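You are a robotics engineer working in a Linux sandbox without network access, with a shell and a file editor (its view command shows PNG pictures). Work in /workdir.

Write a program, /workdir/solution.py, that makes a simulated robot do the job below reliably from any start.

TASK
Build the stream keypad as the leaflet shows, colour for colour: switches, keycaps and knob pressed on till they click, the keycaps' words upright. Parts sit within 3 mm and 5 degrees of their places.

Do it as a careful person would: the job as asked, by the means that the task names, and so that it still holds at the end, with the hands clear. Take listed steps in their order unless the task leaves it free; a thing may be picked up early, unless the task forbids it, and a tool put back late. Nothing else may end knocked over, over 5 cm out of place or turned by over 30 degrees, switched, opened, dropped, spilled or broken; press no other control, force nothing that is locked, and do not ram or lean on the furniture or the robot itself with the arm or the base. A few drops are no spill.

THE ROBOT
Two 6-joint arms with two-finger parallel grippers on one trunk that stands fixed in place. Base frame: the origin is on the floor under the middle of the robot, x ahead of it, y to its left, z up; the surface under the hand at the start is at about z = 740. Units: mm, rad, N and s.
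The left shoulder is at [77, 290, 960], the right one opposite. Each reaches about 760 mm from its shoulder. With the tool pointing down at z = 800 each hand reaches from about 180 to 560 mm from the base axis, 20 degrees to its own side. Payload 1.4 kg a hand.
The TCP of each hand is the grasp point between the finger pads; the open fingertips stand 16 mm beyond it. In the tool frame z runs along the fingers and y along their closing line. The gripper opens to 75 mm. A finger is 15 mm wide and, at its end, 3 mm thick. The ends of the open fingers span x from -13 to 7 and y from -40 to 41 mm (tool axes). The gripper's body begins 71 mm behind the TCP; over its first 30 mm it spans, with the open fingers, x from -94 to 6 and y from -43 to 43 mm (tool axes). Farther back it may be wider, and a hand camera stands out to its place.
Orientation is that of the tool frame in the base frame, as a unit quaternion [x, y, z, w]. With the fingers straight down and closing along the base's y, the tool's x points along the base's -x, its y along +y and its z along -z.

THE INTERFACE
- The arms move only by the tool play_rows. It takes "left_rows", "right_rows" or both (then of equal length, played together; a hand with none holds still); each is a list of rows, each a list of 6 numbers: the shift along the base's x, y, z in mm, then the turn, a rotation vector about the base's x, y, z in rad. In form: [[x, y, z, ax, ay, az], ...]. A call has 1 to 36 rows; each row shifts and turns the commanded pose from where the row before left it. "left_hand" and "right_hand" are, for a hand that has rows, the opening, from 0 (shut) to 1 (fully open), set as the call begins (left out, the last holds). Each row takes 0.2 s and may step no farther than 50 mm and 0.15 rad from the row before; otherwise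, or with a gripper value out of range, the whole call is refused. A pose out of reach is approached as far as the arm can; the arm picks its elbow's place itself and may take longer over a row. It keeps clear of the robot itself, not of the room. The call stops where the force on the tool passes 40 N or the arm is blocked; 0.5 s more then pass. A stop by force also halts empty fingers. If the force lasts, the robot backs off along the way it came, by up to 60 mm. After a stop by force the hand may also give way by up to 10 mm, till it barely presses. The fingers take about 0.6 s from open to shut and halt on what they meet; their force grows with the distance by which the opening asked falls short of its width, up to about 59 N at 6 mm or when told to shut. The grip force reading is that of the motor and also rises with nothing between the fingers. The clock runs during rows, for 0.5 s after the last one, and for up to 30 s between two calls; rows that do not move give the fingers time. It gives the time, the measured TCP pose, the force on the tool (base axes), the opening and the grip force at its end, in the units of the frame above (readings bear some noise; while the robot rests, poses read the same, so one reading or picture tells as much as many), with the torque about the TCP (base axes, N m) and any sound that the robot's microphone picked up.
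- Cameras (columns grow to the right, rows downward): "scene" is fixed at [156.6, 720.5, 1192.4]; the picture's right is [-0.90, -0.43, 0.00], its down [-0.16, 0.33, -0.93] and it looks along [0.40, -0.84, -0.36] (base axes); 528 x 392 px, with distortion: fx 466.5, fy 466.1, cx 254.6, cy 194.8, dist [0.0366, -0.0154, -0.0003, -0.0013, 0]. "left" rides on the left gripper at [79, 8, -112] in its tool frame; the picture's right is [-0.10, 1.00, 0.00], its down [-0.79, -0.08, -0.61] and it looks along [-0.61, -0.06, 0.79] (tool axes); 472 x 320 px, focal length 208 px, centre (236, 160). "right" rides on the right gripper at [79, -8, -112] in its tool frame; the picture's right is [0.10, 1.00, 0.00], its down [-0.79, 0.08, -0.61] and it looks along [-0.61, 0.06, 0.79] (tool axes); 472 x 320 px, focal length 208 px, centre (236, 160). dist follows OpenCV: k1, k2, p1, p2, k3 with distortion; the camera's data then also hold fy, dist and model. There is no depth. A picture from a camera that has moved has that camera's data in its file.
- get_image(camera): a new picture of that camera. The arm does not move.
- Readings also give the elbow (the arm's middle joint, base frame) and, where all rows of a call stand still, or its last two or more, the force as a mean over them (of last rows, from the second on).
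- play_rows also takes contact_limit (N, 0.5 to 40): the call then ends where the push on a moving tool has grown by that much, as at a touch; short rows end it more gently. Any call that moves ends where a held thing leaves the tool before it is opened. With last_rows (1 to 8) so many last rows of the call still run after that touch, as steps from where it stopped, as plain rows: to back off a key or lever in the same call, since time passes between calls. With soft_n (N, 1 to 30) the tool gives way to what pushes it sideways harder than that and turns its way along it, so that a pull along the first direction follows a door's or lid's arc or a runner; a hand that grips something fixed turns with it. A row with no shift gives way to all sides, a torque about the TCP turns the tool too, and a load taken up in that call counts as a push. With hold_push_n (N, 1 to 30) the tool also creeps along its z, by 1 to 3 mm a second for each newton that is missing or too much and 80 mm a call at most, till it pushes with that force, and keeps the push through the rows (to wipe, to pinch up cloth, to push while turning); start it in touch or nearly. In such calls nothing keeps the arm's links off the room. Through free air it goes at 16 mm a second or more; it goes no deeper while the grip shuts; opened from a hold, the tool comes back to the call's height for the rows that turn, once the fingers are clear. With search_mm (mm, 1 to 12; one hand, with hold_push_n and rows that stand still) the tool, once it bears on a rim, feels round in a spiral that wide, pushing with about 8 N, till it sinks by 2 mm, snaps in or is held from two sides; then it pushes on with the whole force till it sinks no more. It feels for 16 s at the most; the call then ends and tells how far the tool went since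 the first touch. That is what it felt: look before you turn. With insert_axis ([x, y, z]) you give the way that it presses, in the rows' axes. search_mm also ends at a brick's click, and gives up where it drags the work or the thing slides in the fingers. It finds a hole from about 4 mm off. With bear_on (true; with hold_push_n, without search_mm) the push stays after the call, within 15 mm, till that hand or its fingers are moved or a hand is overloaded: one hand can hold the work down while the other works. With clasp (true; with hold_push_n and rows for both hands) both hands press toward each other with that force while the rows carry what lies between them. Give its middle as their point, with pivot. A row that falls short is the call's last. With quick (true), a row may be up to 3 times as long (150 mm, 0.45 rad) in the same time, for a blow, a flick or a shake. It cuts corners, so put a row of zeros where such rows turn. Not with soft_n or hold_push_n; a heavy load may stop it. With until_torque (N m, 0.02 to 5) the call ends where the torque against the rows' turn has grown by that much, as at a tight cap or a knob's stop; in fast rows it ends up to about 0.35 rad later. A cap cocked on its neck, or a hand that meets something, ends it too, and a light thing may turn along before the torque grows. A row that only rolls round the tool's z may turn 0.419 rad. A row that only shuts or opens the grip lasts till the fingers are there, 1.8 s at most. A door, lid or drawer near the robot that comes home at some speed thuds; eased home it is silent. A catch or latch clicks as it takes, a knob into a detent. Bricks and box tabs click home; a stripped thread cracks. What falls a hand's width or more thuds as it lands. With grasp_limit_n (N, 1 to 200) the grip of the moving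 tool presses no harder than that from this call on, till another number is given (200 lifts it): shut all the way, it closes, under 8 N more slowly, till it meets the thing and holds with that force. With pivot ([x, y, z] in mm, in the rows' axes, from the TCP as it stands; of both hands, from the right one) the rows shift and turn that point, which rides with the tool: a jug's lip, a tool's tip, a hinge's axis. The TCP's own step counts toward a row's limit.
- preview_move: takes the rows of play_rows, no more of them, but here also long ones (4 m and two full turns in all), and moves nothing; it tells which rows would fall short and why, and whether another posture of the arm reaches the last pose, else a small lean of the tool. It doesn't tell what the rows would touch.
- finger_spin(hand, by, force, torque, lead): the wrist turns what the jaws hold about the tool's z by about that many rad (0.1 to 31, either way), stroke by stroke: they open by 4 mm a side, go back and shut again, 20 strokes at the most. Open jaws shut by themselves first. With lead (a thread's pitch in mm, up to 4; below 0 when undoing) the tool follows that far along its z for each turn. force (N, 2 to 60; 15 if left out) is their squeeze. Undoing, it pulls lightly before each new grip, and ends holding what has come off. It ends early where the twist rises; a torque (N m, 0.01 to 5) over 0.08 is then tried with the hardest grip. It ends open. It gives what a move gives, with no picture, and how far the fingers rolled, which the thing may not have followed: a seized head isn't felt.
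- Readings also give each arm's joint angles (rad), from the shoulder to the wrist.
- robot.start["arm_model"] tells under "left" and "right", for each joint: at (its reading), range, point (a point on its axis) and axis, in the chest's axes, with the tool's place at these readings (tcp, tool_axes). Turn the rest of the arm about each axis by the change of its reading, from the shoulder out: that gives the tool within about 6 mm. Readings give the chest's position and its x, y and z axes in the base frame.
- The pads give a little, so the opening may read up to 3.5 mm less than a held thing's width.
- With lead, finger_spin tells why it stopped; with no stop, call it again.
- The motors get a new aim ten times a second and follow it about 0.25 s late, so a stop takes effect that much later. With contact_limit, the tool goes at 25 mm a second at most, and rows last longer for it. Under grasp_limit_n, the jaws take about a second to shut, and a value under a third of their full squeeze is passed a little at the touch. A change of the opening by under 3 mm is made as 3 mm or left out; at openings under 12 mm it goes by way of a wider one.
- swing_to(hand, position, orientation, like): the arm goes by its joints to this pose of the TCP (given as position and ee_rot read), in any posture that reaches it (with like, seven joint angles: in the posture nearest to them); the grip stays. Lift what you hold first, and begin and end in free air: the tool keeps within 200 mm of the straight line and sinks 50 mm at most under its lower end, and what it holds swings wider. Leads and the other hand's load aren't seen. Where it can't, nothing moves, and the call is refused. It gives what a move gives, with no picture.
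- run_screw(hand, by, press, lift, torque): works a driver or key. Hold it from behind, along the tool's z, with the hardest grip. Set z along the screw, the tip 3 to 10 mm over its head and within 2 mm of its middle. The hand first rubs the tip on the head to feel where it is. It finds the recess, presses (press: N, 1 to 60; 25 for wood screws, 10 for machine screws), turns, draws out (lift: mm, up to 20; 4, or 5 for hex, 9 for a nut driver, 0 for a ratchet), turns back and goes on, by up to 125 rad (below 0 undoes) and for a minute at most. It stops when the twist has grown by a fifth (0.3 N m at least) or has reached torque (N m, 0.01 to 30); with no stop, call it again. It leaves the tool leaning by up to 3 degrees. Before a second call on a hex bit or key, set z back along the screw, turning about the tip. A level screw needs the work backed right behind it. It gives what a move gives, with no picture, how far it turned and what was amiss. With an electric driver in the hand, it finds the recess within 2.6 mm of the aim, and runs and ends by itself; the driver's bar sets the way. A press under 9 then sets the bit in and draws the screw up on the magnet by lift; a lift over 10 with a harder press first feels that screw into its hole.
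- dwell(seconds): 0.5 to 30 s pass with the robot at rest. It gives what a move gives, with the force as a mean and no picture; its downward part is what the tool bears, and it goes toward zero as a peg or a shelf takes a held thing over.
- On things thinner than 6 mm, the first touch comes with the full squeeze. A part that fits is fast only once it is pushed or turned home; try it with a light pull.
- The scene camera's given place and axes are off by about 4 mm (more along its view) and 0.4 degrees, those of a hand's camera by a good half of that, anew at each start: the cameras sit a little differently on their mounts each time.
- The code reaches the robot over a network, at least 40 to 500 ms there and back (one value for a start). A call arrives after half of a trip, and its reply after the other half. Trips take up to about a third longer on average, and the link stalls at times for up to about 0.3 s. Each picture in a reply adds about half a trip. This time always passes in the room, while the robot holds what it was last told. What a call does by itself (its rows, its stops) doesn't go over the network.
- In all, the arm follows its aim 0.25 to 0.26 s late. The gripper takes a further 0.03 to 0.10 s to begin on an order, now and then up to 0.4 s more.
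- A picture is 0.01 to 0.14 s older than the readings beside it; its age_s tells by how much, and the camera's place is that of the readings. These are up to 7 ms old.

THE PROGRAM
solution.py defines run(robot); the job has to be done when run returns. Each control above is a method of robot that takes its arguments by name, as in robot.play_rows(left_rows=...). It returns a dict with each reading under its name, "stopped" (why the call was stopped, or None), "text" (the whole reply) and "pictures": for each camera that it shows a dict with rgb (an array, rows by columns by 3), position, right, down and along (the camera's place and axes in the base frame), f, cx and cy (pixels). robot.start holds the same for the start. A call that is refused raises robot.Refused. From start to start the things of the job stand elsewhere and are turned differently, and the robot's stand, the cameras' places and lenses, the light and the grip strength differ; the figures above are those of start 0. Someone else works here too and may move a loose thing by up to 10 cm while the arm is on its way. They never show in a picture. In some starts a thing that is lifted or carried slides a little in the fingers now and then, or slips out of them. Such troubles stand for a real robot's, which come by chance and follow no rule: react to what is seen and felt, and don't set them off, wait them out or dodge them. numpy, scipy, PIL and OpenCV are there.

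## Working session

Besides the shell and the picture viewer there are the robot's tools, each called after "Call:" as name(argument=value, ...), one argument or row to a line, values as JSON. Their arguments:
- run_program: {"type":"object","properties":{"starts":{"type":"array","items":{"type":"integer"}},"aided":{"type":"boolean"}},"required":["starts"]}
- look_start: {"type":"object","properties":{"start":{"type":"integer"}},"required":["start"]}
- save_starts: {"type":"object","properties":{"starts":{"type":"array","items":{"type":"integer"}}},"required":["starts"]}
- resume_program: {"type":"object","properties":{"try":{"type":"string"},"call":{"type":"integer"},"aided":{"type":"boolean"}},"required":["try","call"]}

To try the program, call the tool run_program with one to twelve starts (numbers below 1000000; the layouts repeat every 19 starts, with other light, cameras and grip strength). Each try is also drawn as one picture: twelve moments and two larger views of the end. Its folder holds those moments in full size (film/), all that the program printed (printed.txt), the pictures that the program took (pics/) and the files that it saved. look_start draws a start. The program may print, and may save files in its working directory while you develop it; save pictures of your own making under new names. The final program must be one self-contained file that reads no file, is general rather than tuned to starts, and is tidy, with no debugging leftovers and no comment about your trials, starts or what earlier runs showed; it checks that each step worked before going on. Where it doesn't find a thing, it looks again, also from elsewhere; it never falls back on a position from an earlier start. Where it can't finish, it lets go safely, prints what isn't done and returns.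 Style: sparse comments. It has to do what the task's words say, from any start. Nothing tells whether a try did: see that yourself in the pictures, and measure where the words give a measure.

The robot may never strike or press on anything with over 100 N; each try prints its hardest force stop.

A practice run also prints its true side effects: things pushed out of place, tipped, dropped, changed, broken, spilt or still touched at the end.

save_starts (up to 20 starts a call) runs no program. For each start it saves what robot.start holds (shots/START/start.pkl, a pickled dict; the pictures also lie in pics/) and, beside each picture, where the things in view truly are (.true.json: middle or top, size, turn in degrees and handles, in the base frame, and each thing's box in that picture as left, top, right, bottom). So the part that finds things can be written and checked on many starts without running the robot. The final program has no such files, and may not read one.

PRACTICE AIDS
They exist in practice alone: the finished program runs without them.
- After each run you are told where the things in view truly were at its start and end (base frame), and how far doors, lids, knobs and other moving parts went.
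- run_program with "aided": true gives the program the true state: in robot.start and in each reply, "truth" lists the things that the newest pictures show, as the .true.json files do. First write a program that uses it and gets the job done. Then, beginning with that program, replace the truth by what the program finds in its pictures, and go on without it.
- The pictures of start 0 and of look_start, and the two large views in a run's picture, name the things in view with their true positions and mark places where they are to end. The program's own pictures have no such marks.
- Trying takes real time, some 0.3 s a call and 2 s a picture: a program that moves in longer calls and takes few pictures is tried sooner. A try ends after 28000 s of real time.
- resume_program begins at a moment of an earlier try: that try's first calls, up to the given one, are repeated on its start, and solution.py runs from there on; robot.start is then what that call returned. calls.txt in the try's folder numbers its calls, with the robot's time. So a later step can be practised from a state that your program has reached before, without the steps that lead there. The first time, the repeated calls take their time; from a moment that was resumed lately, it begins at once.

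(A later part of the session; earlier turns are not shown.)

```bash
cd /workdir && cat src/solid.py src/bench.py
```

```text
class Solid:
    """A stack of convex pieces about z, each given as rings of half width and height. The fingers take it down to
    low above its bottom; over the case its bottom meets its seat's rim at entry and clicks home at seat."""

    def __init__(self, name, sides, pieces, width, low, entry, seat):
        self.name, self.sides, self.width, self.low, self.entry, self.seat = name, sides, width, low, entry, seat
        turns = (np.arange(sides) + 0.5) * 2 * np.pi / sides
        corner = np.c_[np.cos(turns), np.sin(turns)] / (np.cos(np.pi / 4) if sides == 4 else 1)
        points, self.faces, self.span, i = [], [], [], np.arange(sides)
        for rings in pieces:
            first, n = len(points), len(self.faces)
            points += [(*(c * half), z) for half, z in rings for c in corner]
            self.faces += [first + i[::-1], first + sides * (len(rings) - 1) + i]
            for ring in range(first, first + sides * (len(rings) - 1), sides):
                self.faces += [ring + np.array([k, (k + 1) % sides, (k + 1) % sides + sides, k + sides]) for k in i]
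            self.span += [(rings[0][1] + rings[-1][1]) / 2] * (len(self.faces) - n)
        self.points, self.span = np.array(points), np.array(self.span)
        a, b, c = (self.points[[f[k] for f in self.faces]] for k in range(3))
        self.normals = np.cross(b - a, c - b)
        self.normals /= np.linalg.norm(self.normals, axis=1, keepdims=True) + 1e-9
        self.levels = (self.normals * a).sum(1)
        self.half, self.height = max(half for rings in pieces for half, _ in rings), self.points[:, 2].max()
        self.middle = UP * self.height / 2

    def showing(self, eye):
        """The faces that look toward eye, from the back to the front."""
        order = np.argsort(-np.abs(self.span - eye[2]), kind="stable")
        return order[(self.normals @ eye > self.levels)[order]]


SWITCH = Solid("switch", 4, [[(7, 0), (7, 4.8)], [(7.65, 4.8), (7.65, 5.6)], [(7.27, 5.6), (7.05, 11.6), (6.1, 12.3)],
                             [(3.4, 12.3), (3.4, 12.5)], [(1.3, 12.5), (1.3, 16.7)]], 14.2, 7.3, 5.0, 0.0)
KEYCAP = Solid("keycap", 4, [[(8.75, 0), (7.45, 11)]], 16.8, 3.2, 16.5, 12.0)
KNOB = Solid("knob", 16, [[(11.3, 0), (11.3, 15.6), (10.4, 16.7)]], 21.2, 6.0, 14.0, 2.0)
LEAFLET = ([(c, SWITCH, u) for c, u in zip(("red", "yellow", "blue", "green", "purple", "orange"), SOCKETS)]
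           + [(c, KEYCAP, u) for c, u in zip(("white", "green", "orange", "red", "blue", "yellow"), SOCKETS)]
           + [("teal", KNOB, SHAFT)])
SEATS = {(colour, solid): u for colour, solid, u in LEAFLET}


class Part:
    """A small part: p is the middle of its bottom, and a keycap's word stands upright along its y."""

    def __init__(self, colour, p):
        self.colour, self.p, self.R, self.solid, self.known = colour, np.array(p, float), np.eye(3), KNOB, False

    def middle(self):
        return self.p + self.R @ self.solid.middle

    def points(self):
        return self.solid.points @ self.R.T + self.p


class Patch:
    """The piece of a picture round a part, to which a drawing of its solid is fitted."""
    FINE = 4

    def __init__(self, view, solid, p, R, hidden, margin=7):
        pixels = view.pixel(solid.points @ R.T + p)
        self.low = np.floor(pixels.min(0) - margin).astype(int).clip(0, view.size - 8)
        high = np.ceil(pixels.max(0) + margin).astype(int).clip(self.low + 8, view.size)
        window = np.s_[self.low[1]:high[1], self.low[0]:high[0]]
        self.view, self.solid = view, solid
        self.image, self.free = view.image[window], (hidden[window] == 0).astype(np.float32)

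    def draw(self, p, R, colours):
        h, w = self.free.shape
        canvas = np.zeros((h * self.FINE, w * self.FINE, 4), np.uint8)
        pixels = self.view.pixel(self.solid.points @ R.T + p) - self.low
        pixels = np.round(((pixels + 0.5) * self.FINE - 0.5).clip(-2000, 2000) * 16).astype(np.int32)
        for k in self.solid.showing((self.view.at - p) @ R):
            cv2.fillConvexPoly(canvas, pixels[self.solid.faces[k]], colours[k].tolist(), shift=4)
        canvas = cv2.resize(canvas.astype(np.float32), (w, h), interpolation=cv2.INTER_AREA)
        return cv2.GaussianBlur(canvas, (5, 5), 0.7)

    def paint(self, p, R, weight, spread):
        """The colours of the faces and of the ground that best explain the picture."""
        faces = self.solid.showing((self.view.at - p) @ R)
        shares = []
        for k in range(0, len(faces), 4):
            colours = np.zeros((len(self.solid.faces), 4))
            colours[faces[k:k + 4], np.arange(len(faces[k:k + 4]))] = 255
            shares.append(self.draw(p, R, colours) / 255)
        shares = np.concatenate(shares, 2)[..., :len(faces)]
        self.filled = shares.sum(2)
        outside = self.free * (1 - self.filled).clip(0, 1) ** 12
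        stack = np.dstack([self.image * outside[..., None], outside])
        stack = cv2.GaussianBlur(stack, (0, 0), spread) + 0.01 * cv2.GaussianBlur(stack, (0, 0), 3 * spread)
        self.ground = stack[..., :3] / (stack[..., 3:] + 1e-9)
        A, w = shares.reshape(-1, len(faces)), weight.reshape(-1, 1)
        rest = (self.image - (1 - self.filled[..., None]) * self.ground).reshape(-1, 3)
        mean = (w * self.filled.reshape(-1, 1) * rest).sum(0) / ((w.ravel() * self.filled.ravel() ** 2).sum() + 1e-6)
        self.colours = np.tile(np.r_[mean, 255], (len(self.solid.faces), 1))
        self.colours[faces, :3] = np.linalg.solve(A.T @ (A * w) + 0.3 * np.eye(len(faces)), A.T @ (rest * w) + 0.3 * mean)
        self.area = np.zeros(len(self.solid.faces))
        self.area[faces] = A.T @ self.free.ravel()

    def miss(self, p, R):
        drawn = self.draw(p, R, self.colours)
        return self.image - drawn[..., :3] - (1 - drawn[..., 3:] / 255) * self.ground

    def fit(self, p, R, ways, rounds=6):
        """Moves the solid from its pose along these ways, each a shift and a turn of one standard deviation."""
        ways, x, weight = np.array(ways, float), np.zeros(len(ways)), self.free
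        middle = p + R @ self.solid.middle
        steps = 0.3 / np.linalg.norm(ways * [1, 1, 1, 8, 8, 8], axis=1)

        def pose(x):
            d = x @ ways
            S = rot(d[3:]) @ R
            return middle + d[:3] - S @ self.solid.middle, S

        for k in range(rounds + 1):
            self.paint(*pose(x), weight, 4.0 if k < rounds / 2 else 2.5)
            miss = self.miss(*pose(x))
            size = (miss ** 2).sum(2)
            weight = self.free / (1 + size / 45 ** 2)
            if k < rounds:
                J = np.array([(self.miss(*pose(x + d)) - self.miss(*pose(x - d))).ravel() / (2 * d.sum())
                              for d in np.diag(steps)])
                Jw = J * np.repeat(weight.ravel(), 3) / 25 ** 2
                self.info = Jw @ J.T + np.eye(len(x))
                x = x - 1.4 * np.linalg.solve(self.info, Jw @ miss.ravel() + x).clip(-3 * steps, 3 * steps)
        self.cost = float((self.free * np.log1p(size / 25 ** 2)).sum())
        self.x, (self.p, self.R) = x, pose(x)
        return self


class Bench:
    """The arms, and what is known of the board, the case, the plate and the parts."""
    SAFE = CASE_TOP + 45
    LOOKOUTS = ((440, 130, 940, -10, 22), (330, 230, 900, 0, -5), (400, 60, 880, -25, 5), (470, 230, 870, -40, 15),
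                (240, 130, 880, -10, -5))

    def __init__(self, robot):
        self.robot, self.belief = robot, Belief()
        self.arms = [Arm(name, robot, self.belief) for name in ("left", "right")]
        self.plate, self.plate_low = "unseen", RAILS
        self.loose, self.mounted = [], []

    def on_case(self, u, v=0.0, height=0.0):
        return placed([u, v, CASE_TOP + height], self.belief["case"]), frame(self.belief["case"])[0]

    def hulls(self, skip=None):
        """The corners of the parts that are loose or mounted."""
        out = [part.points() for part in self.loose if part is not skip]
        for colour, solid in self.mounted:
            p, R = self.on_case(SEATS[colour, solid], 0, solid.seat)
            out.append(solid.points @ R.T + p)
        return out

    def things(self, view):
        b, hulls = self.belief, {}
        hidden = view.gripper | cover(view, self.hulls(), 2)
        if "case" in b.slot:
            hulls["case"] = placed(box(0, 0, 110, 40, MAT, CASE_TOP), b["case"])
        if self.plate == "loose":
            hulls["plate"] = placed(box(0, 0, *PLATE[:2], self.plate_low, self.plate_low + PLATE[2]), b["plate"])
        over = cover(view, [hulls["plate"]], 2) if self.plate == "loose" and self.plate_low > RAILS else 0
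        out = [("board", BOARD_EDGES, hidden | cover(view, hulls.values(), 2))]
        if "case" in hulls:
            R, t = frame(b["case"])
            out.append(("case", seated_edges((view.at - t) @ R) if self.plate == "seated" else CASE_EDGES, hidden | over))
        if "plate" in hulls:
            R, t = frame(b["plate"])
            under = cover(view, [hulls["case"]]) if self.plate_low <= RAILS else 0
            out.append(("plate", plate_edges((view.at - t) @ R, self.plate_low, np.arange(6)), hidden | under))
        return out

    def fit(self, view, reaches=(5, 3, 2)):
        view.tally, self.belief.cov = register(self.belief, view, self.things, reaches)
        return view

    def best_fit(self, view, name, guesses, reaches=(6, 4, 3, 2)):
        """Fits from each guess for one slot and keeps the one that explains most."""
        b, tried = self.belief, []
        start = b.mean.copy()
        for guess in guesses:
            b.mean = start.copy()
            b.mean[b.slot[name]] = guess
            tally, cov = register(b, view, self.things, reaches)
            tried.append((sum(2 * good - seen for seen, good in tally.values()), b.mean, cov, tally))
        _, b.mean, b.cov, view.tally = max(tried, key=lambda t: t[0])
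        view.arm.place_camera(view)

    def look(self, arm, reaches=(5, 3, 2)):
        view = self.fit(arm.look(), reaches)
        note(self, view)
        return view

    def nudged(self, size=1.0):
        """The case and the board may have slid a little."""
        for name in ("case", "board"):
            self.belief.fade(name, 1, size * np.array([0.5, 0.5, 0.003]))

    def ground(self, points):
        R, t = frame(self.belief["board"])
        return np.where((np.abs(((points - t) @ R)[..., :2]) < (275, 160)).all(-1), MAT, TABLE)

    def blocks(self, skip=None):
        """All that stands above the table and the mat, as boxes: centres, axes and half sizes."""
        b, level = self.belief, []
        for s, pin in zip((-1, 1), PINS):
            level += [("board", s * 271.5, 0, 3.5, 160, TABLE, RIM), ("board", 0, s * 156.5, 275, 3.5, TABLE, RIM),
                      ("board", s * 48, 95, 2.5, 20, MAT, RAILS), ("case", pin, 0, 2.5, 2.5, MAT, CASE_TOP + 7)]
        level += [("case", 0, 0, 110, 40, MAT, CASE_TOP), ("case", SHAFT, 0, 3, 3, MAT, CASE_TOP + 14)]
        if self.plate == "loose":
            level.append(("plate", 0, 0, *PLATE[:2], self.plate_low, self.plate_low + PLATE[2]))
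        if self.plate == "seated":
            level.append(("case", ROW, 0, *PLATE[:2], MAT, CASE_TOP + PLATE[2]))
        for colour, solid in self.mounted:
            top = CASE_TOP + solid.seat + min(solid.height, 12.3 if solid is SWITCH else 20)
            level.append(("case", SEATS[colour, solid], 0, solid.half - 0.5, solid.half - 0.5, MAT, top))
        out = [(placed([u, v, (low + high) / 2], b[name]), frame(b[name])[0], (du, dv, (high - low) / 2))
               for name, u, v, du, dv, low, high in level if name != skip]
        out += [(part.middle(), part.R, (part.solid.half, part.solid.half, part.solid.height / 2))
                for part in self.loose if part is not skip]
        return [np.array(column) for column in zip(*out)]

    def raised(self, arm, q, points):
        """The joints with the tool lifted from q as far as travel needs."""
        p, R = arm.model(q, np.zeros(3))[:2]
        rise = max(0, self.SAFE - p[2] - (points @ R[2]).min())
        while stand_gap(p + rise * UP, R) < 20:
            rise += 10
        p, R, _ = arm.kin.forward(q)
        return arm.kin.inverse(p + rise * UP, R, q)[0]

    def travel(self, arm, p, R, opening=None, alone=True):
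        """Goes up, across by the joints and down to a pose; slowly with a load."""
        other = self.arms[arm is self.arms[0]]
        if alone and not other.parked:
            self.park(other)
        points = np.vstack([gripper_points(75), arm.hold.points if arm.hold else np.zeros((0, 3))])
        pace, start, end = 18 if arm.hold else 45, arm.q, arm.joints(p, R, arm.seed(p))
        steps = int(np.abs(end - start).max() / 0.12) + 1
        path = [start]
        for q in [self.raised(arm, start + (end - start) * k / steps, points) for k in range(steps + 1)] + [end]:
            far = np.linalg.norm(arm.kin.forward(q)[0] - arm.kin.forward(path[-1])[0])
            n = int(np.ceil(max(far, np.abs(q - path[-1]).max() * 250) / pace - 0.02))
            path += list(np.linspace(path[-1], q, n + 1)[1:])
        arm.go(p, R, path + [end], opening=opening)

    def park(self, arm):
        self.travel(arm, np.array([260, arm.side * 380, 940.0]), tool_axes(0), alone=False)
        arm.parked = True

    def lookout(self, arm, x, y, z, yaw, lean):
        self.travel(arm, np.array([x, arm.side * y, z], float), tool_axes(arm.side * yaw * DEG, lean * DEG), 75)
        return arm.look()

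    def calibrate(self):
        """Looks over the bench with each hand, and finds the cameras' places, the arms' errors and the flat things."""
        b, views = self.belief, []
        for arm in self.arms:
            own = [self.lookout(arm, *pose) for pose in self.LOOKOUTS]
            arm.fit_mount(own)
            views += own
        for i, view in enumerate(views):
            arm = view.arm
            arm.place_camera(view)
            b.reset(arm.name + " play", 0, arm.PLAY)
            if i == 0:
                self.find_board(view)
            if i % len(self.LOOKOUTS) == 0:
                rolls = [b[arm.name] + np.eye(16)[5] * r for r in (0, -0.04, 0.04, -0.08, 0.08, -0.12, 0.12)]
                self.best_fit(view, arm.name, rolls, (14, 10, 7, 5, 3, 2))
            else:
                self.fit(view, (12, 8, 5, 3, 2))
        nearer = views[0 if b["board"][1] > 0 else len(self.LOOKOUTS)]
        self.fit(nearer)
        self.find_case(nearer)
        self.find_plate(nearer)
        for view in views:
            b.reset(view.arm.name + " play", 0, view.arm.PLAY)
            note(self, self.fit(view, (6, 4, 3, 2)))
        for arm in self.arms:
            b.reset(arm.name + " play", 0, arm.PLAY)
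        return views

    def find_board(self, view):
        light = view.image.mean(2)
        table = np.percentile(light[:130], 80)
        dark = np.clip((0.75 * table - light) / (0.15 * table), -1, 1)
        _, place = seek_rectangle(view, dark, MAT, 268, 153, 30, np.arange(-110, -69, 2) * DEG)
        self.belief.reset("board", place, [30, 30, 0.1])

    def on_board(self, view):
        return cover(view, [placed(box(0, 0, 262, 150, MAT, CASE_TOP), self.belief["board"])]) > 0

    def find_case(self, view):
        inside, light = self.on_board(view), view.image.mean(2)
        mat = np.median(light[inside & (view.gripper == 0)])
        pale = np.clip((view.image[..., 1] - 1.3 * mat) / (0.2 * mat), -1, 1) * inside
        _, (x, y, turn) = seek_rectangle(view, pale, CASE_TOP, 109, 39, 10, np.arange(0, 180, 2) * DEG)
        guesses = [(x + u * np.cos(t), y + u * np.sin(t), t) for t in (turn, turn - np.pi) for u in (-7, 0, 7)]
        self.belief.reset("case", guesses[0], [8, 8, 0.06])
        self.best_fit(view, "case", guesses)

    def find_plate(self, view):
        brass = np.clip((view.image @ MIXES[BRASS] - 45) / 15, -1, 1) * self.on_board(view)
        brass = cv2.morphologyEx(brass.astype(np.float32), cv2.MORPH_CLOSE, np.ones((9, 9)))
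        _, (x, y, turn) = seek_rectangle(view, brass, self.plate_low + 4, *PLATE[:2], 12, np.arange(-180, 0, 3) * DEG)
        guesses = [(x + u * np.cos(turn), y + u * np.sin(turn), turn) for u in range(-32, 33, 8)]
        self.belief.reset("plate", guesses[0], [8, 8, 0.06])
        self.plate = "loose"
        self.best_fit(view, "plate", guesses)


def gap(points, blocks):
    """The least distance from the points to the boxes; below 0 inside."""
    centres, axes, halves = blocks
    out = np.abs((points - centres[:, None]) @ axes) - halves[:, None]
    return (np.linalg.norm(np.maximum(out, 0), axis=2) + np.minimum(out.max(2), 0)).min()
```

```bash
cd /workdir && cat src/plan.py src/scout0.py src/dev.py
```

```text
class Planner:
    """Chooses arms, grips and resting places by their clearance and by how easily the arms reach them."""
    LEANS = np.array([-30, -20, -10, 0, 9, 17, 25, 33, 41, 49]) * DEG
    VARIANTS = sorted((0.12 * abs(shift) + 0.25 * rise + 0.15 * (10 - spare), shift, rise, spare)
                      for shift in (0, -2, 2, -4, 4, -6) for rise in (0, 1.5, 3) for spare in (10, 7, 5))

    def __init__(self, bench):
        self.bench, self.reserved = bench, []

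    def crowding(self, p, R, opening, blocks, wanted=4.0):
        points = gripper_points(round(opening)) @ R.T + p
        low = (points[:, 2] - self.bench.ground(points)).min()
        return 0.15 * max(wanted - gap(points, blocks), 0) ** 2 + 3 * max(1.7 - low, 0) ** 2

    def holds(self, part):
        """The ways to take a part, each with its cost, its opening and the tool's slant against the part's axis."""
        solid, blocks = part.solid, self.bench.blocks(part)
        for turn in range(solid.sides):
            own = part.R @ rot(UP * turn * 2 * np.pi / solid.sides)
            across = own[:, 1]
            down = unit(across * across[2] - UP)
            for lean in self.LEANS if abs(across[2]) < 0.6 else ():
                R = np.c_[np.cross(across, down), across, down] @ rot([0, -lean, 0])
                slant, best = np.arctan2(R[:, 2] @ own[:, 0], -R[:, 2] @ own[:, 2]), (9, None, None)
                for cost, shift, rise, spare in self.VARIANTS:
                    if cost >= best[0]:
                        break
                    tip = [np.clip(4.5 * slant, -2, 2) + shift, 0, solid.low + 5.9 * np.sin(min(abs(slant), 0.5)) + rise]
                    p, opening = part.p + own @ tip - R[:, 2] * TIP, 2 * solid.half + spare
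                    cost += self.crowding(p, R, opening, blocks) + 2 * across[2] ** 2
                    best = min(best, (cost, p, opening), key=lambda option: option[0])
                if best[1] is not None:
                    yield best[0], Hold((best[1], R), part.p, part.R, solid.points), best[2], slant

    def fitting(self, arm, part, hold):
        """The cost of mounting a part straight from this hold, and the part's turn on the case."""
        solid, best = part.solid, (np.inf, None)
        seat, axes = self.bench.on_case(SEATS[part.colour, solid], 0, solid.seat)
        for turn in np.arange(1 if solid is KEYCAP else solid.sides) * 2 * np.pi / solid.sides:
            p, R = hold.tool(seat, axes @ rot(UP * turn))
            if R[1, 1] > 0.7 and R[2, 2] < -0.75 and R[0, 2] > -0.1:
                cost = arm.effort(p, R) + max(arm.radius(seat) - 470, 0) / 90 + abs(R[0, 2] - 0.3)
                best = min(best, (cost, turn), key=lambda option: option[0])
        return best

    def spots(self, part, fitter):
        """Free places to put a part down, with their costs."""
        blocks, out = self.bench.blocks(part), []
        for x, y in product(range(280, 600, 20), range(-320, 321, 20)):
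            spot = np.array([x, y, 0.0])
            spot[2] = self.bench.ground(spot)
            room = min(gap(spot[None] + 3 * UP, group) for group in [blocks] + self.reserved)
            if room > 28:
                out.append((abs(fitter.radius(spot) - 390) / 120 + max(335 - x, 0) / 20 + max(45 - room, 0) / 20
                            + np.linalg.norm(spot - part.p) / 400, spot))
        return sorted(out, key=lambda option: option[0])[:90]

    def resting(self, arm, part, hold):
        """The cost and the tool's pose for putting a held part down so that it can best be taken again."""
        seat, axes = self.bench.on_case(SEATS[part.colour, part.solid])
        fitter, tries = min(self.bench.arms, key=lambda other: other.radius(seat)), []
        for lean, (price, spot) in product(self.LEANS, self.spots(part, fitter)):
            own = tool_axes(0, lean) @ hold.R
            tilt = np.arccos(np.clip(own[2, 2], -1, 1))
            if tilt < 35 * DEG:
                price, ahead = price + tilt / 0.4, heading(own[:, 1] * np.sign(axes[0, 1]))
            elif abs(tilt - 90 * DEG) < 20 * DEG:
                price, ahead = price + 5 + abs(own[2, 2]) * 2, heading(-own[:, 2])
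            else:
                continue
            for turn in np.arange(-105, 106, 15) * DEG if arm.radius(spot) < 500 + 250 * lean else ():
                yaw = arm.bearing(spot) + turn
                off = abs(wrap(yaw + ahead - fitter.bearing(spot))) * (part.solid is KEYCAP or tilt > 1)
                tries.append((price + 0.15 * abs(turn) + 0.3 * off + 2 * max(off - 0.7, 0), spot, yaw, lean))
        blocks, best = self.bench.blocks(part), (np.inf, None)
        for cost, spot, yaw, lean in sorted(tries, key=lambda option: option[0])[:500]:
            if cost > best[0] - 0.3:
                break
            R = tool_axes(yaw, lean)
            points = hold.points @ R.T
            p = spot - [*points.mean(0)[:2], points[:, 2].min()]
            cost += self.crowding(p, R, 2 * part.solid.half + 8, blocks)
            if cost < best[0]:
                best = min(best, (cost + arm.effort(p, R), (p, R)), key=lambda option: option[0])
        return best

    def taking(self, part, direct):
        """The arm, hold and opening for a part, and whether it can go straight onto the case from there."""
        straight, by_rest = [], []
        for cost, hold, opening, slant in self.holds(part):
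            left = max(slant - 45 * DEG, -25 * DEG - slant, 0)
            backward = part.solid is KEYCAP and hold.R[0, 1] * self.bench.on_case(0)[1][0, 1] > 0.5
            for arm in self.bench.arms:
                total = cost + arm.effort(*hold.tool(part.p, part.R))
                if total < np.inf:
                    fitting = self.fitting(arm, part, hold)[0] if direct else np.inf
                    straight.append((total + fitting, arm, hold, opening, True))
                    hint = min(left / 0.4, 5) + backward + 0.5 * abs(np.clip(slant, -0.5, 0.8) - 0.3)
                    by_rest.append((total + hint, total, arm, hold, opening))
        options = [option for option in straight if option[0] < np.inf]
        if min((option[0] for option in options), default=np.inf) > 2.5:
            for _, total, arm, hold, opening in sorted(by_rest, key=lambda option: option[0])[:6]:
                options.append((total + 2.5 + self.resting(arm, part, hold)[0], arm, hold, opening, False))
        best = min(options, key=lambda option: option[0], default=[np.inf])
        if best[0] == np.inf:
            raise Trouble("no grip reaches the %s %s" % (part.colour, part.solid.name))
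        dbg("plan", part.colour, part.solid.name, "cost %.1f" % best[0], best[1].name, "direct" if best[4] else "via rest", "opening", best[3], "hold", best[2].p, "tool z", best[2].tool(part.p, part.R)[1][:, 2], "yaw %.0f" % (heading(best[2].tool(part.p, part.R)[1][:, 1]) / DEG - 90))
        return best[1:]

    def post_grip(self, arm, goal):
        """How an arm best takes the shaft or a pin on its side of the case, to draw the case to the goal."""
        bench, options = self.bench, []
        centre, axes = bench.on_case(0)
        blocks = bench.blocks("case")
        for u, lean, turn in product((*PINS, SHAFT), np.arange(15, 53, 3) * DEG, (0, -0.2)):
            post = bench.on_case(u, 0, 4 if u == SHAFT else 2.3)[0]
            if (post - centre)[1] * arm.side > 0:
                yaw = arm.bearing(post) * (1 + turn)
                R = tool_axes(yaw, lean)
                p = post - rot(UP * yaw) @ [np.clip(4 * (0.8 - lean), 0, 2), 0, 0] - R @ [5.9, 0, TIP]
                hold = Hold((p, R), centre, axes, box(0, 0, 1, 1, 0, 1))
                ends = (p, R), hold.tool(frame(goal)[1] + CASE_TOP * UP, frame(goal)[0])
                options.append((sum(arm.effort(*end) + self.crowding(*end, 24, blocks) for end in ends)
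                                + lean - 0.3 * (u == SHAFT), hold))
        cost, hold = min(options, key=lambda option: option[0])
        dbg("post grip", arm.name, "cost %.1f" % cost, hold.tool(centre, axes)[0], "lean %.0f" % (np.arccos(-hold.R[2, 2]) / DEG))
        if cost == np.inf:
            raise Trouble("the %s arm does not reach the case" % arm.name)
        return hold

    def plate_grip(self, p, axes):
        """The arm, hold and opening for the plate at this pose, and whether that is its middle web."""
        bench, options = self.bench, []
        seat, seat_axes = bench.on_case(ROW)
        axes = axes @ rot(UP * np.pi * (axes[0, 1] < 0))
        seat_axes = seat_axes @ rot(UP * np.pi * (seat_axes[0, 1] < 0))
        blocks, depth = bench.blocks("plate"), 4.3
        for arm, u, lean in product(bench.arms, (0, -76.5, 76.5), np.arange(26, 54, 3) * DEG):
            R = axes @ tool_axes(np.pi / 2, lean)
            corner = p + axes @ [u, depth * (np.tan(lean) - 1 / np.tan(lean)) / 2, PLATE[2] - depth]
            tool = corner - R @ [5.9, 0, TIP], R
            hold = Hold(tool, p, axes, box(0, 0, *PLATE[:2], 0, PLATE[2]))
            cost = arm.effort(*tool) + lean + 8 * max(lean - 44 * DEG, 0) + 0.15 * max(-gap(gripper_points(30) @ R.T + tool[0] + 3 * UP, blocks), 0) ** 2
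            cost += 3 if u else arm.effort(*hold.tool(seat, seat_axes)) + 20 * max(lean - 38 * DEG, 0)
            options.append((cost, arm, hold, 31 if u else 21, u == 0))
        best = min(options, key=lambda option: option[0])
        dbg("plate grip", best[1].name, "cost %.1f" % best[0], best[4], "lean %.0f" % (np.arccos(-best[2].R[2, 2]) / DEG))
        if best[0] == np.inf:
            raise Trouble("no arm reaches the plate")
        return best[1:] + (axes,)

    def viewpoints(self, point, leans=(5, 15, 28, 40, 49)):
        """Poses from which a hand's camera sees a point from close by: cost, arm, pose."""
        blocks, out = self.bench.blocks(), []
        for arm, turn, lean in product(self.bench.arms, np.arange(-70, 71, 35) * DEG, np.array(leans) * DEG):
            R = tool_axes(arm.bearing(point) + turn, lean)
            sight, points = R @ [-0.24, 0, 0.97], gripper_points(60) @ R.T
            eye = R @ arm.mount_at
            distance = (eye[2] - points[:, 2].min() + 16) / -sight[2]
            while gap(points + point - sight * distance - eye, blocks) < 10 or stand_gap(point - sight * distance - eye, R) < 10:
                distance += 5
            p = point - sight * distance - eye
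            out.append((arm.effort(p, R) + (distance - 110) / 40 + 0.6 * lean, arm, p, R))
        return [option for option in out if option[0] < np.inf]


class Scout:
    def __init__(self, bench, plan):
        self.bench, self.plan = bench, plan

    def note(self, views):
        B = self.bench; anchor(B)
        for key in SEATS:
            part = Part(key[0], [0, 0, 0]); part.solid = key[1]; self.from_truth(part); B.loose.append(part)

    def from_truth(self, part):
        t = self.bench.robot.known[part.colour, part.solid.name]
        c, yaw = to_mine(self.bench, t)
        part.p, part.R = np.r_[c[:2], t["foot_top_z"][0]], rot(UP * yaw)

    def find(self, colour, solid):
        part = [p for p in self.bench.loose if (p.colour, p.solid) == (colour, solid)]
        if not part:
            part = [Part(colour, [0, 0, 0])]; part[0].solid = solid; self.bench.loose += part
            for arm in self.bench.arms: self.bench.fit(self.bench.lookout(arm, *self.bench.LOOKOUTS[2]))
        self.from_truth(part[0]); self.inspect(part[0]); return part[0]

    def inspect(self, part):
        options, used = self.plan.viewpoints(part.middle()), []
        for i in range(2):
            def cost(o):
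                return o[0] + 0.7 * o[1].parked + sum(3 * max(0, 0.55 - np.linalg.norm(unit(o[2] + o[3] @ o[1].mount_at - part.middle()) - unit(v.at - part.middle()))) for v in used)
            _, arm, p, R = min(options, key=cost)
            self.bench.travel(arm, p, R, 60); used.append(self.bench.look(arm)); used[-1].meta["inspect"] = (part.colour, part.solid.name)
        self.from_truth(part)

    def track(self, part, view, hold=None):
        ways = np.diag([3, 3, 0.2, 0, 0, 0.1])[[0, 1, 2, 5]]
        if hold:
            p, R = hold.thing(view.p, view.R)
            across, turn = unit(view.R[:, 1] * [1, 1, 0]), rot(UP * rotvec(R @ part.R.T)[2])
            middle = part.middle() + across * ((p + R @ part.solid.middle - part.middle()) @ across)
            part.R = turn @ part.R
            part.p = middle - part.R @ part.solid.middle
            ways = [np.r_[2 * np.cross(across, UP), 0, 0, 0], np.r_[0.3 * across, 0, 0, 0], np.r_[0, 0, 0, 0.01 * UP]]
        patch = Patch(view, part.solid, part.p, part.R, view.fingers).fit(part.p, part.R, ways, 8)
        dbg("  track", patch.p - part.p, "%.1f" % (rotvec(patch.R @ part.R.T)[2] / DEG), "cost %.0f" % patch.cost, view.tally)
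        view.meta["track"] = (part.colour, part.solid.name, patch.p, patch.R, hold is not None)
        part.p, part.R = patch.p, patch.R

import pickle, time, builtins, copy, traceback
np.set_printoptions(precision=1, suppress=True, linewidth=200)
_out = open("out.txt", "w")
SPY = None
def dbg(*a):
    builtins.print(SPY.n if SPY else "", *a, file=_out, flush=True)
NAMES = {"keypad switch": SWITCH, "stream keycap": KEYCAP, "volume knob": KNOB}
ORDER = [(k[0], k[1].name) for i in range(6) for k in (LEAFLET[i], LEAFLET[6 + i])] + [("teal", "knob")]
def things_of(tr):
    return (tr["things"] if isinstance(tr, dict) else tr) or []
class Spy:
    def __init__(s, robot):
        s.r, s.start, s.Refused, s.log, s.truth, s.n, s.known, s.metas, s.shift = robot, robot.start, robot.Refused, [], [], 0, {}, [], None
        s.see(robot.start.get("truth"))
    def see(s, truth):
        if not truth: return
        s.truth = things_of(truth); small = [t for t in s.truth if t["name"] in NAMES]
        if len(small) == 13: s.known.update(zip(ORDER, small)); return
        if not s.known or not small: return
        # ordered matching by kind and distance
        n, m = len(small), 13; C = np.full((n + 1, m + 1), 1e9); C[0] = 0
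        d = lambda i, j: 1e6 if NAMES[small[i]["name"]].name != ORDER[j][1] else np.sqrt(np.linalg.norm(np.subtract(small[i]["centre"], s.known[ORDER[j]]["centre"])))
        for i in range(n):
            for j in range(m): C[i + 1, j + 1] = min(C[i + 1, j], C[i, j] + d(i, j))
        j = m
        for i in range(n, 0, -1):
            while C[i, j] == C[i, j - 1]: j -= 1
            s.known[ORDER[j - 1]] = small[i - 1]; j -= 1
    def __getattr__(s, name):
        if name.startswith("__"): raise AttributeError(name)
        def call(**kw):
            res = getattr(s.r, name)(**kw); s.n += 1
            s.see(res.get("truth"))
            s.log.append((name, kw, {k: v for k, v in res.items() if k not in ("truth", "pictures")}))
            return res
        return call
def truth(tr, name):
    return [x for x in things_of(tr) if x["name"] == name]
def tr(B, name):
    return [(t["centre"], t["yaw"], t["tilt"]) for t in truth(B.robot.truth, name)]
def mine(B, part):
    t = B.robot.known.get((part.colour, part.solid.name)); c = truth(B.robot.truth, "keypad case")
    if not t or not c: return ""
    c = c[0]; d = (np.array(t["centre"]) - c["centre"]) @ rot(UP * c["yaw"] * DEG)
    return "TRUE du %.0f dv %.0f h %.0f yaw %.0f tilt %.0f" % (d[0] - SEATS[part.colour, part.solid], d[1], t["foot_top_z"][0] - 769, wrap((t["yaw"] - c["yaw"]) * DEG) / DEG, t["tilt"])
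def note(B, view):
    if not hasattr(view, "meta"):
        view.meta = dict(n=view.n); B.robot.metas.append(view.meta)
    view.meta.update(arm=view.arm.name, at=view.at, axes=view.axes, f=view.f, c=view.c, p=view.p, R=view.R, width=view.width, tally=view.tally, truth=view.truth, known=view.known,
                     hold=view.arm.hold and (view.arm.hold.p, view.arm.hold.R, view.arm.hold.points), plate=(B.plate, B.plate_low), mounted=[(c, s.name) for c, s in B.mounted],
                     places={k: B.belief[k].copy() for k in ("board", "case", "plate") if k in B.belief.slot}, loose=[(p.colour, p.solid.name, p.p, p.R, p.known) for p in B.loose])
_look = Arm.look
def look2(self):
    v = _look(self); v.n, v.truth, v.known = SPY.n, SPY.truth, dict(SPY.known); return v
Arm.look = look2
class _P(pickle.Pickler):
    def persistent_id(s, o):
        if isinstance(o, Spy): return ("robot",)
        if isinstance(o, Solid): return ("cls", o.name.upper())
        if isinstance(o, type) and globals().get(o.__name__) is o and o.__module__ == Spy.__module__: return ("cls", o.__name__)
class _U(pickle.Unpickler):
    def persistent_load(s, k): return s.robot if k[0] == "robot" else globals()[k[1]]
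def ckpt(J, tag):
    r = J.bench.robot
    for a in J.bench.arms: a.reply = {}
    _P(open("ck_%s.pkl" % tag, "wb")).dump(dict(J=J, n=r.n, truth=r.truth, shift=r.shift, known=r.known)); dbg("CKPT", tag, r.n, "cpu %.0f" % time.process_time())
def resume(robot, path):
    u = _U(open("/workdir/runs/" + path, "rb")); u.robot = robot; d = u.load()
    robot.n, robot.truth, robot.shift, robot.known = d["n"], d["truth"], d["shift"], d["known"]
    return d["J"]
def to_mine(B, t):
    c, yaw = B.robot.shift; p = B.belief["board"]; d = p[2] - yaw
    return rot([0, 0, d]) @ (np.array(t["centre"]) - [c[0], c[1], 0]) + [p[0], p[1], 0], np.radians(t["yaw"]) + d
def anchor(B):
    t = (truth(B.robot.start["truth"], "keypad work board") or truth(B.robot.truth, "keypad work board"))[0]; B.robot.shift = (t["centre"], np.radians(t["yaw"]))
def run(robot):
    global SPY
    SPY = Spy(robot)
    try:
        main(SPY)
    except BaseException:
        dbg(traceback.format_exc())
    finally:
        pickle.dump(dict(log=SPY.log, metas=SPY.metas), open("log.pkl", "wb"))
```

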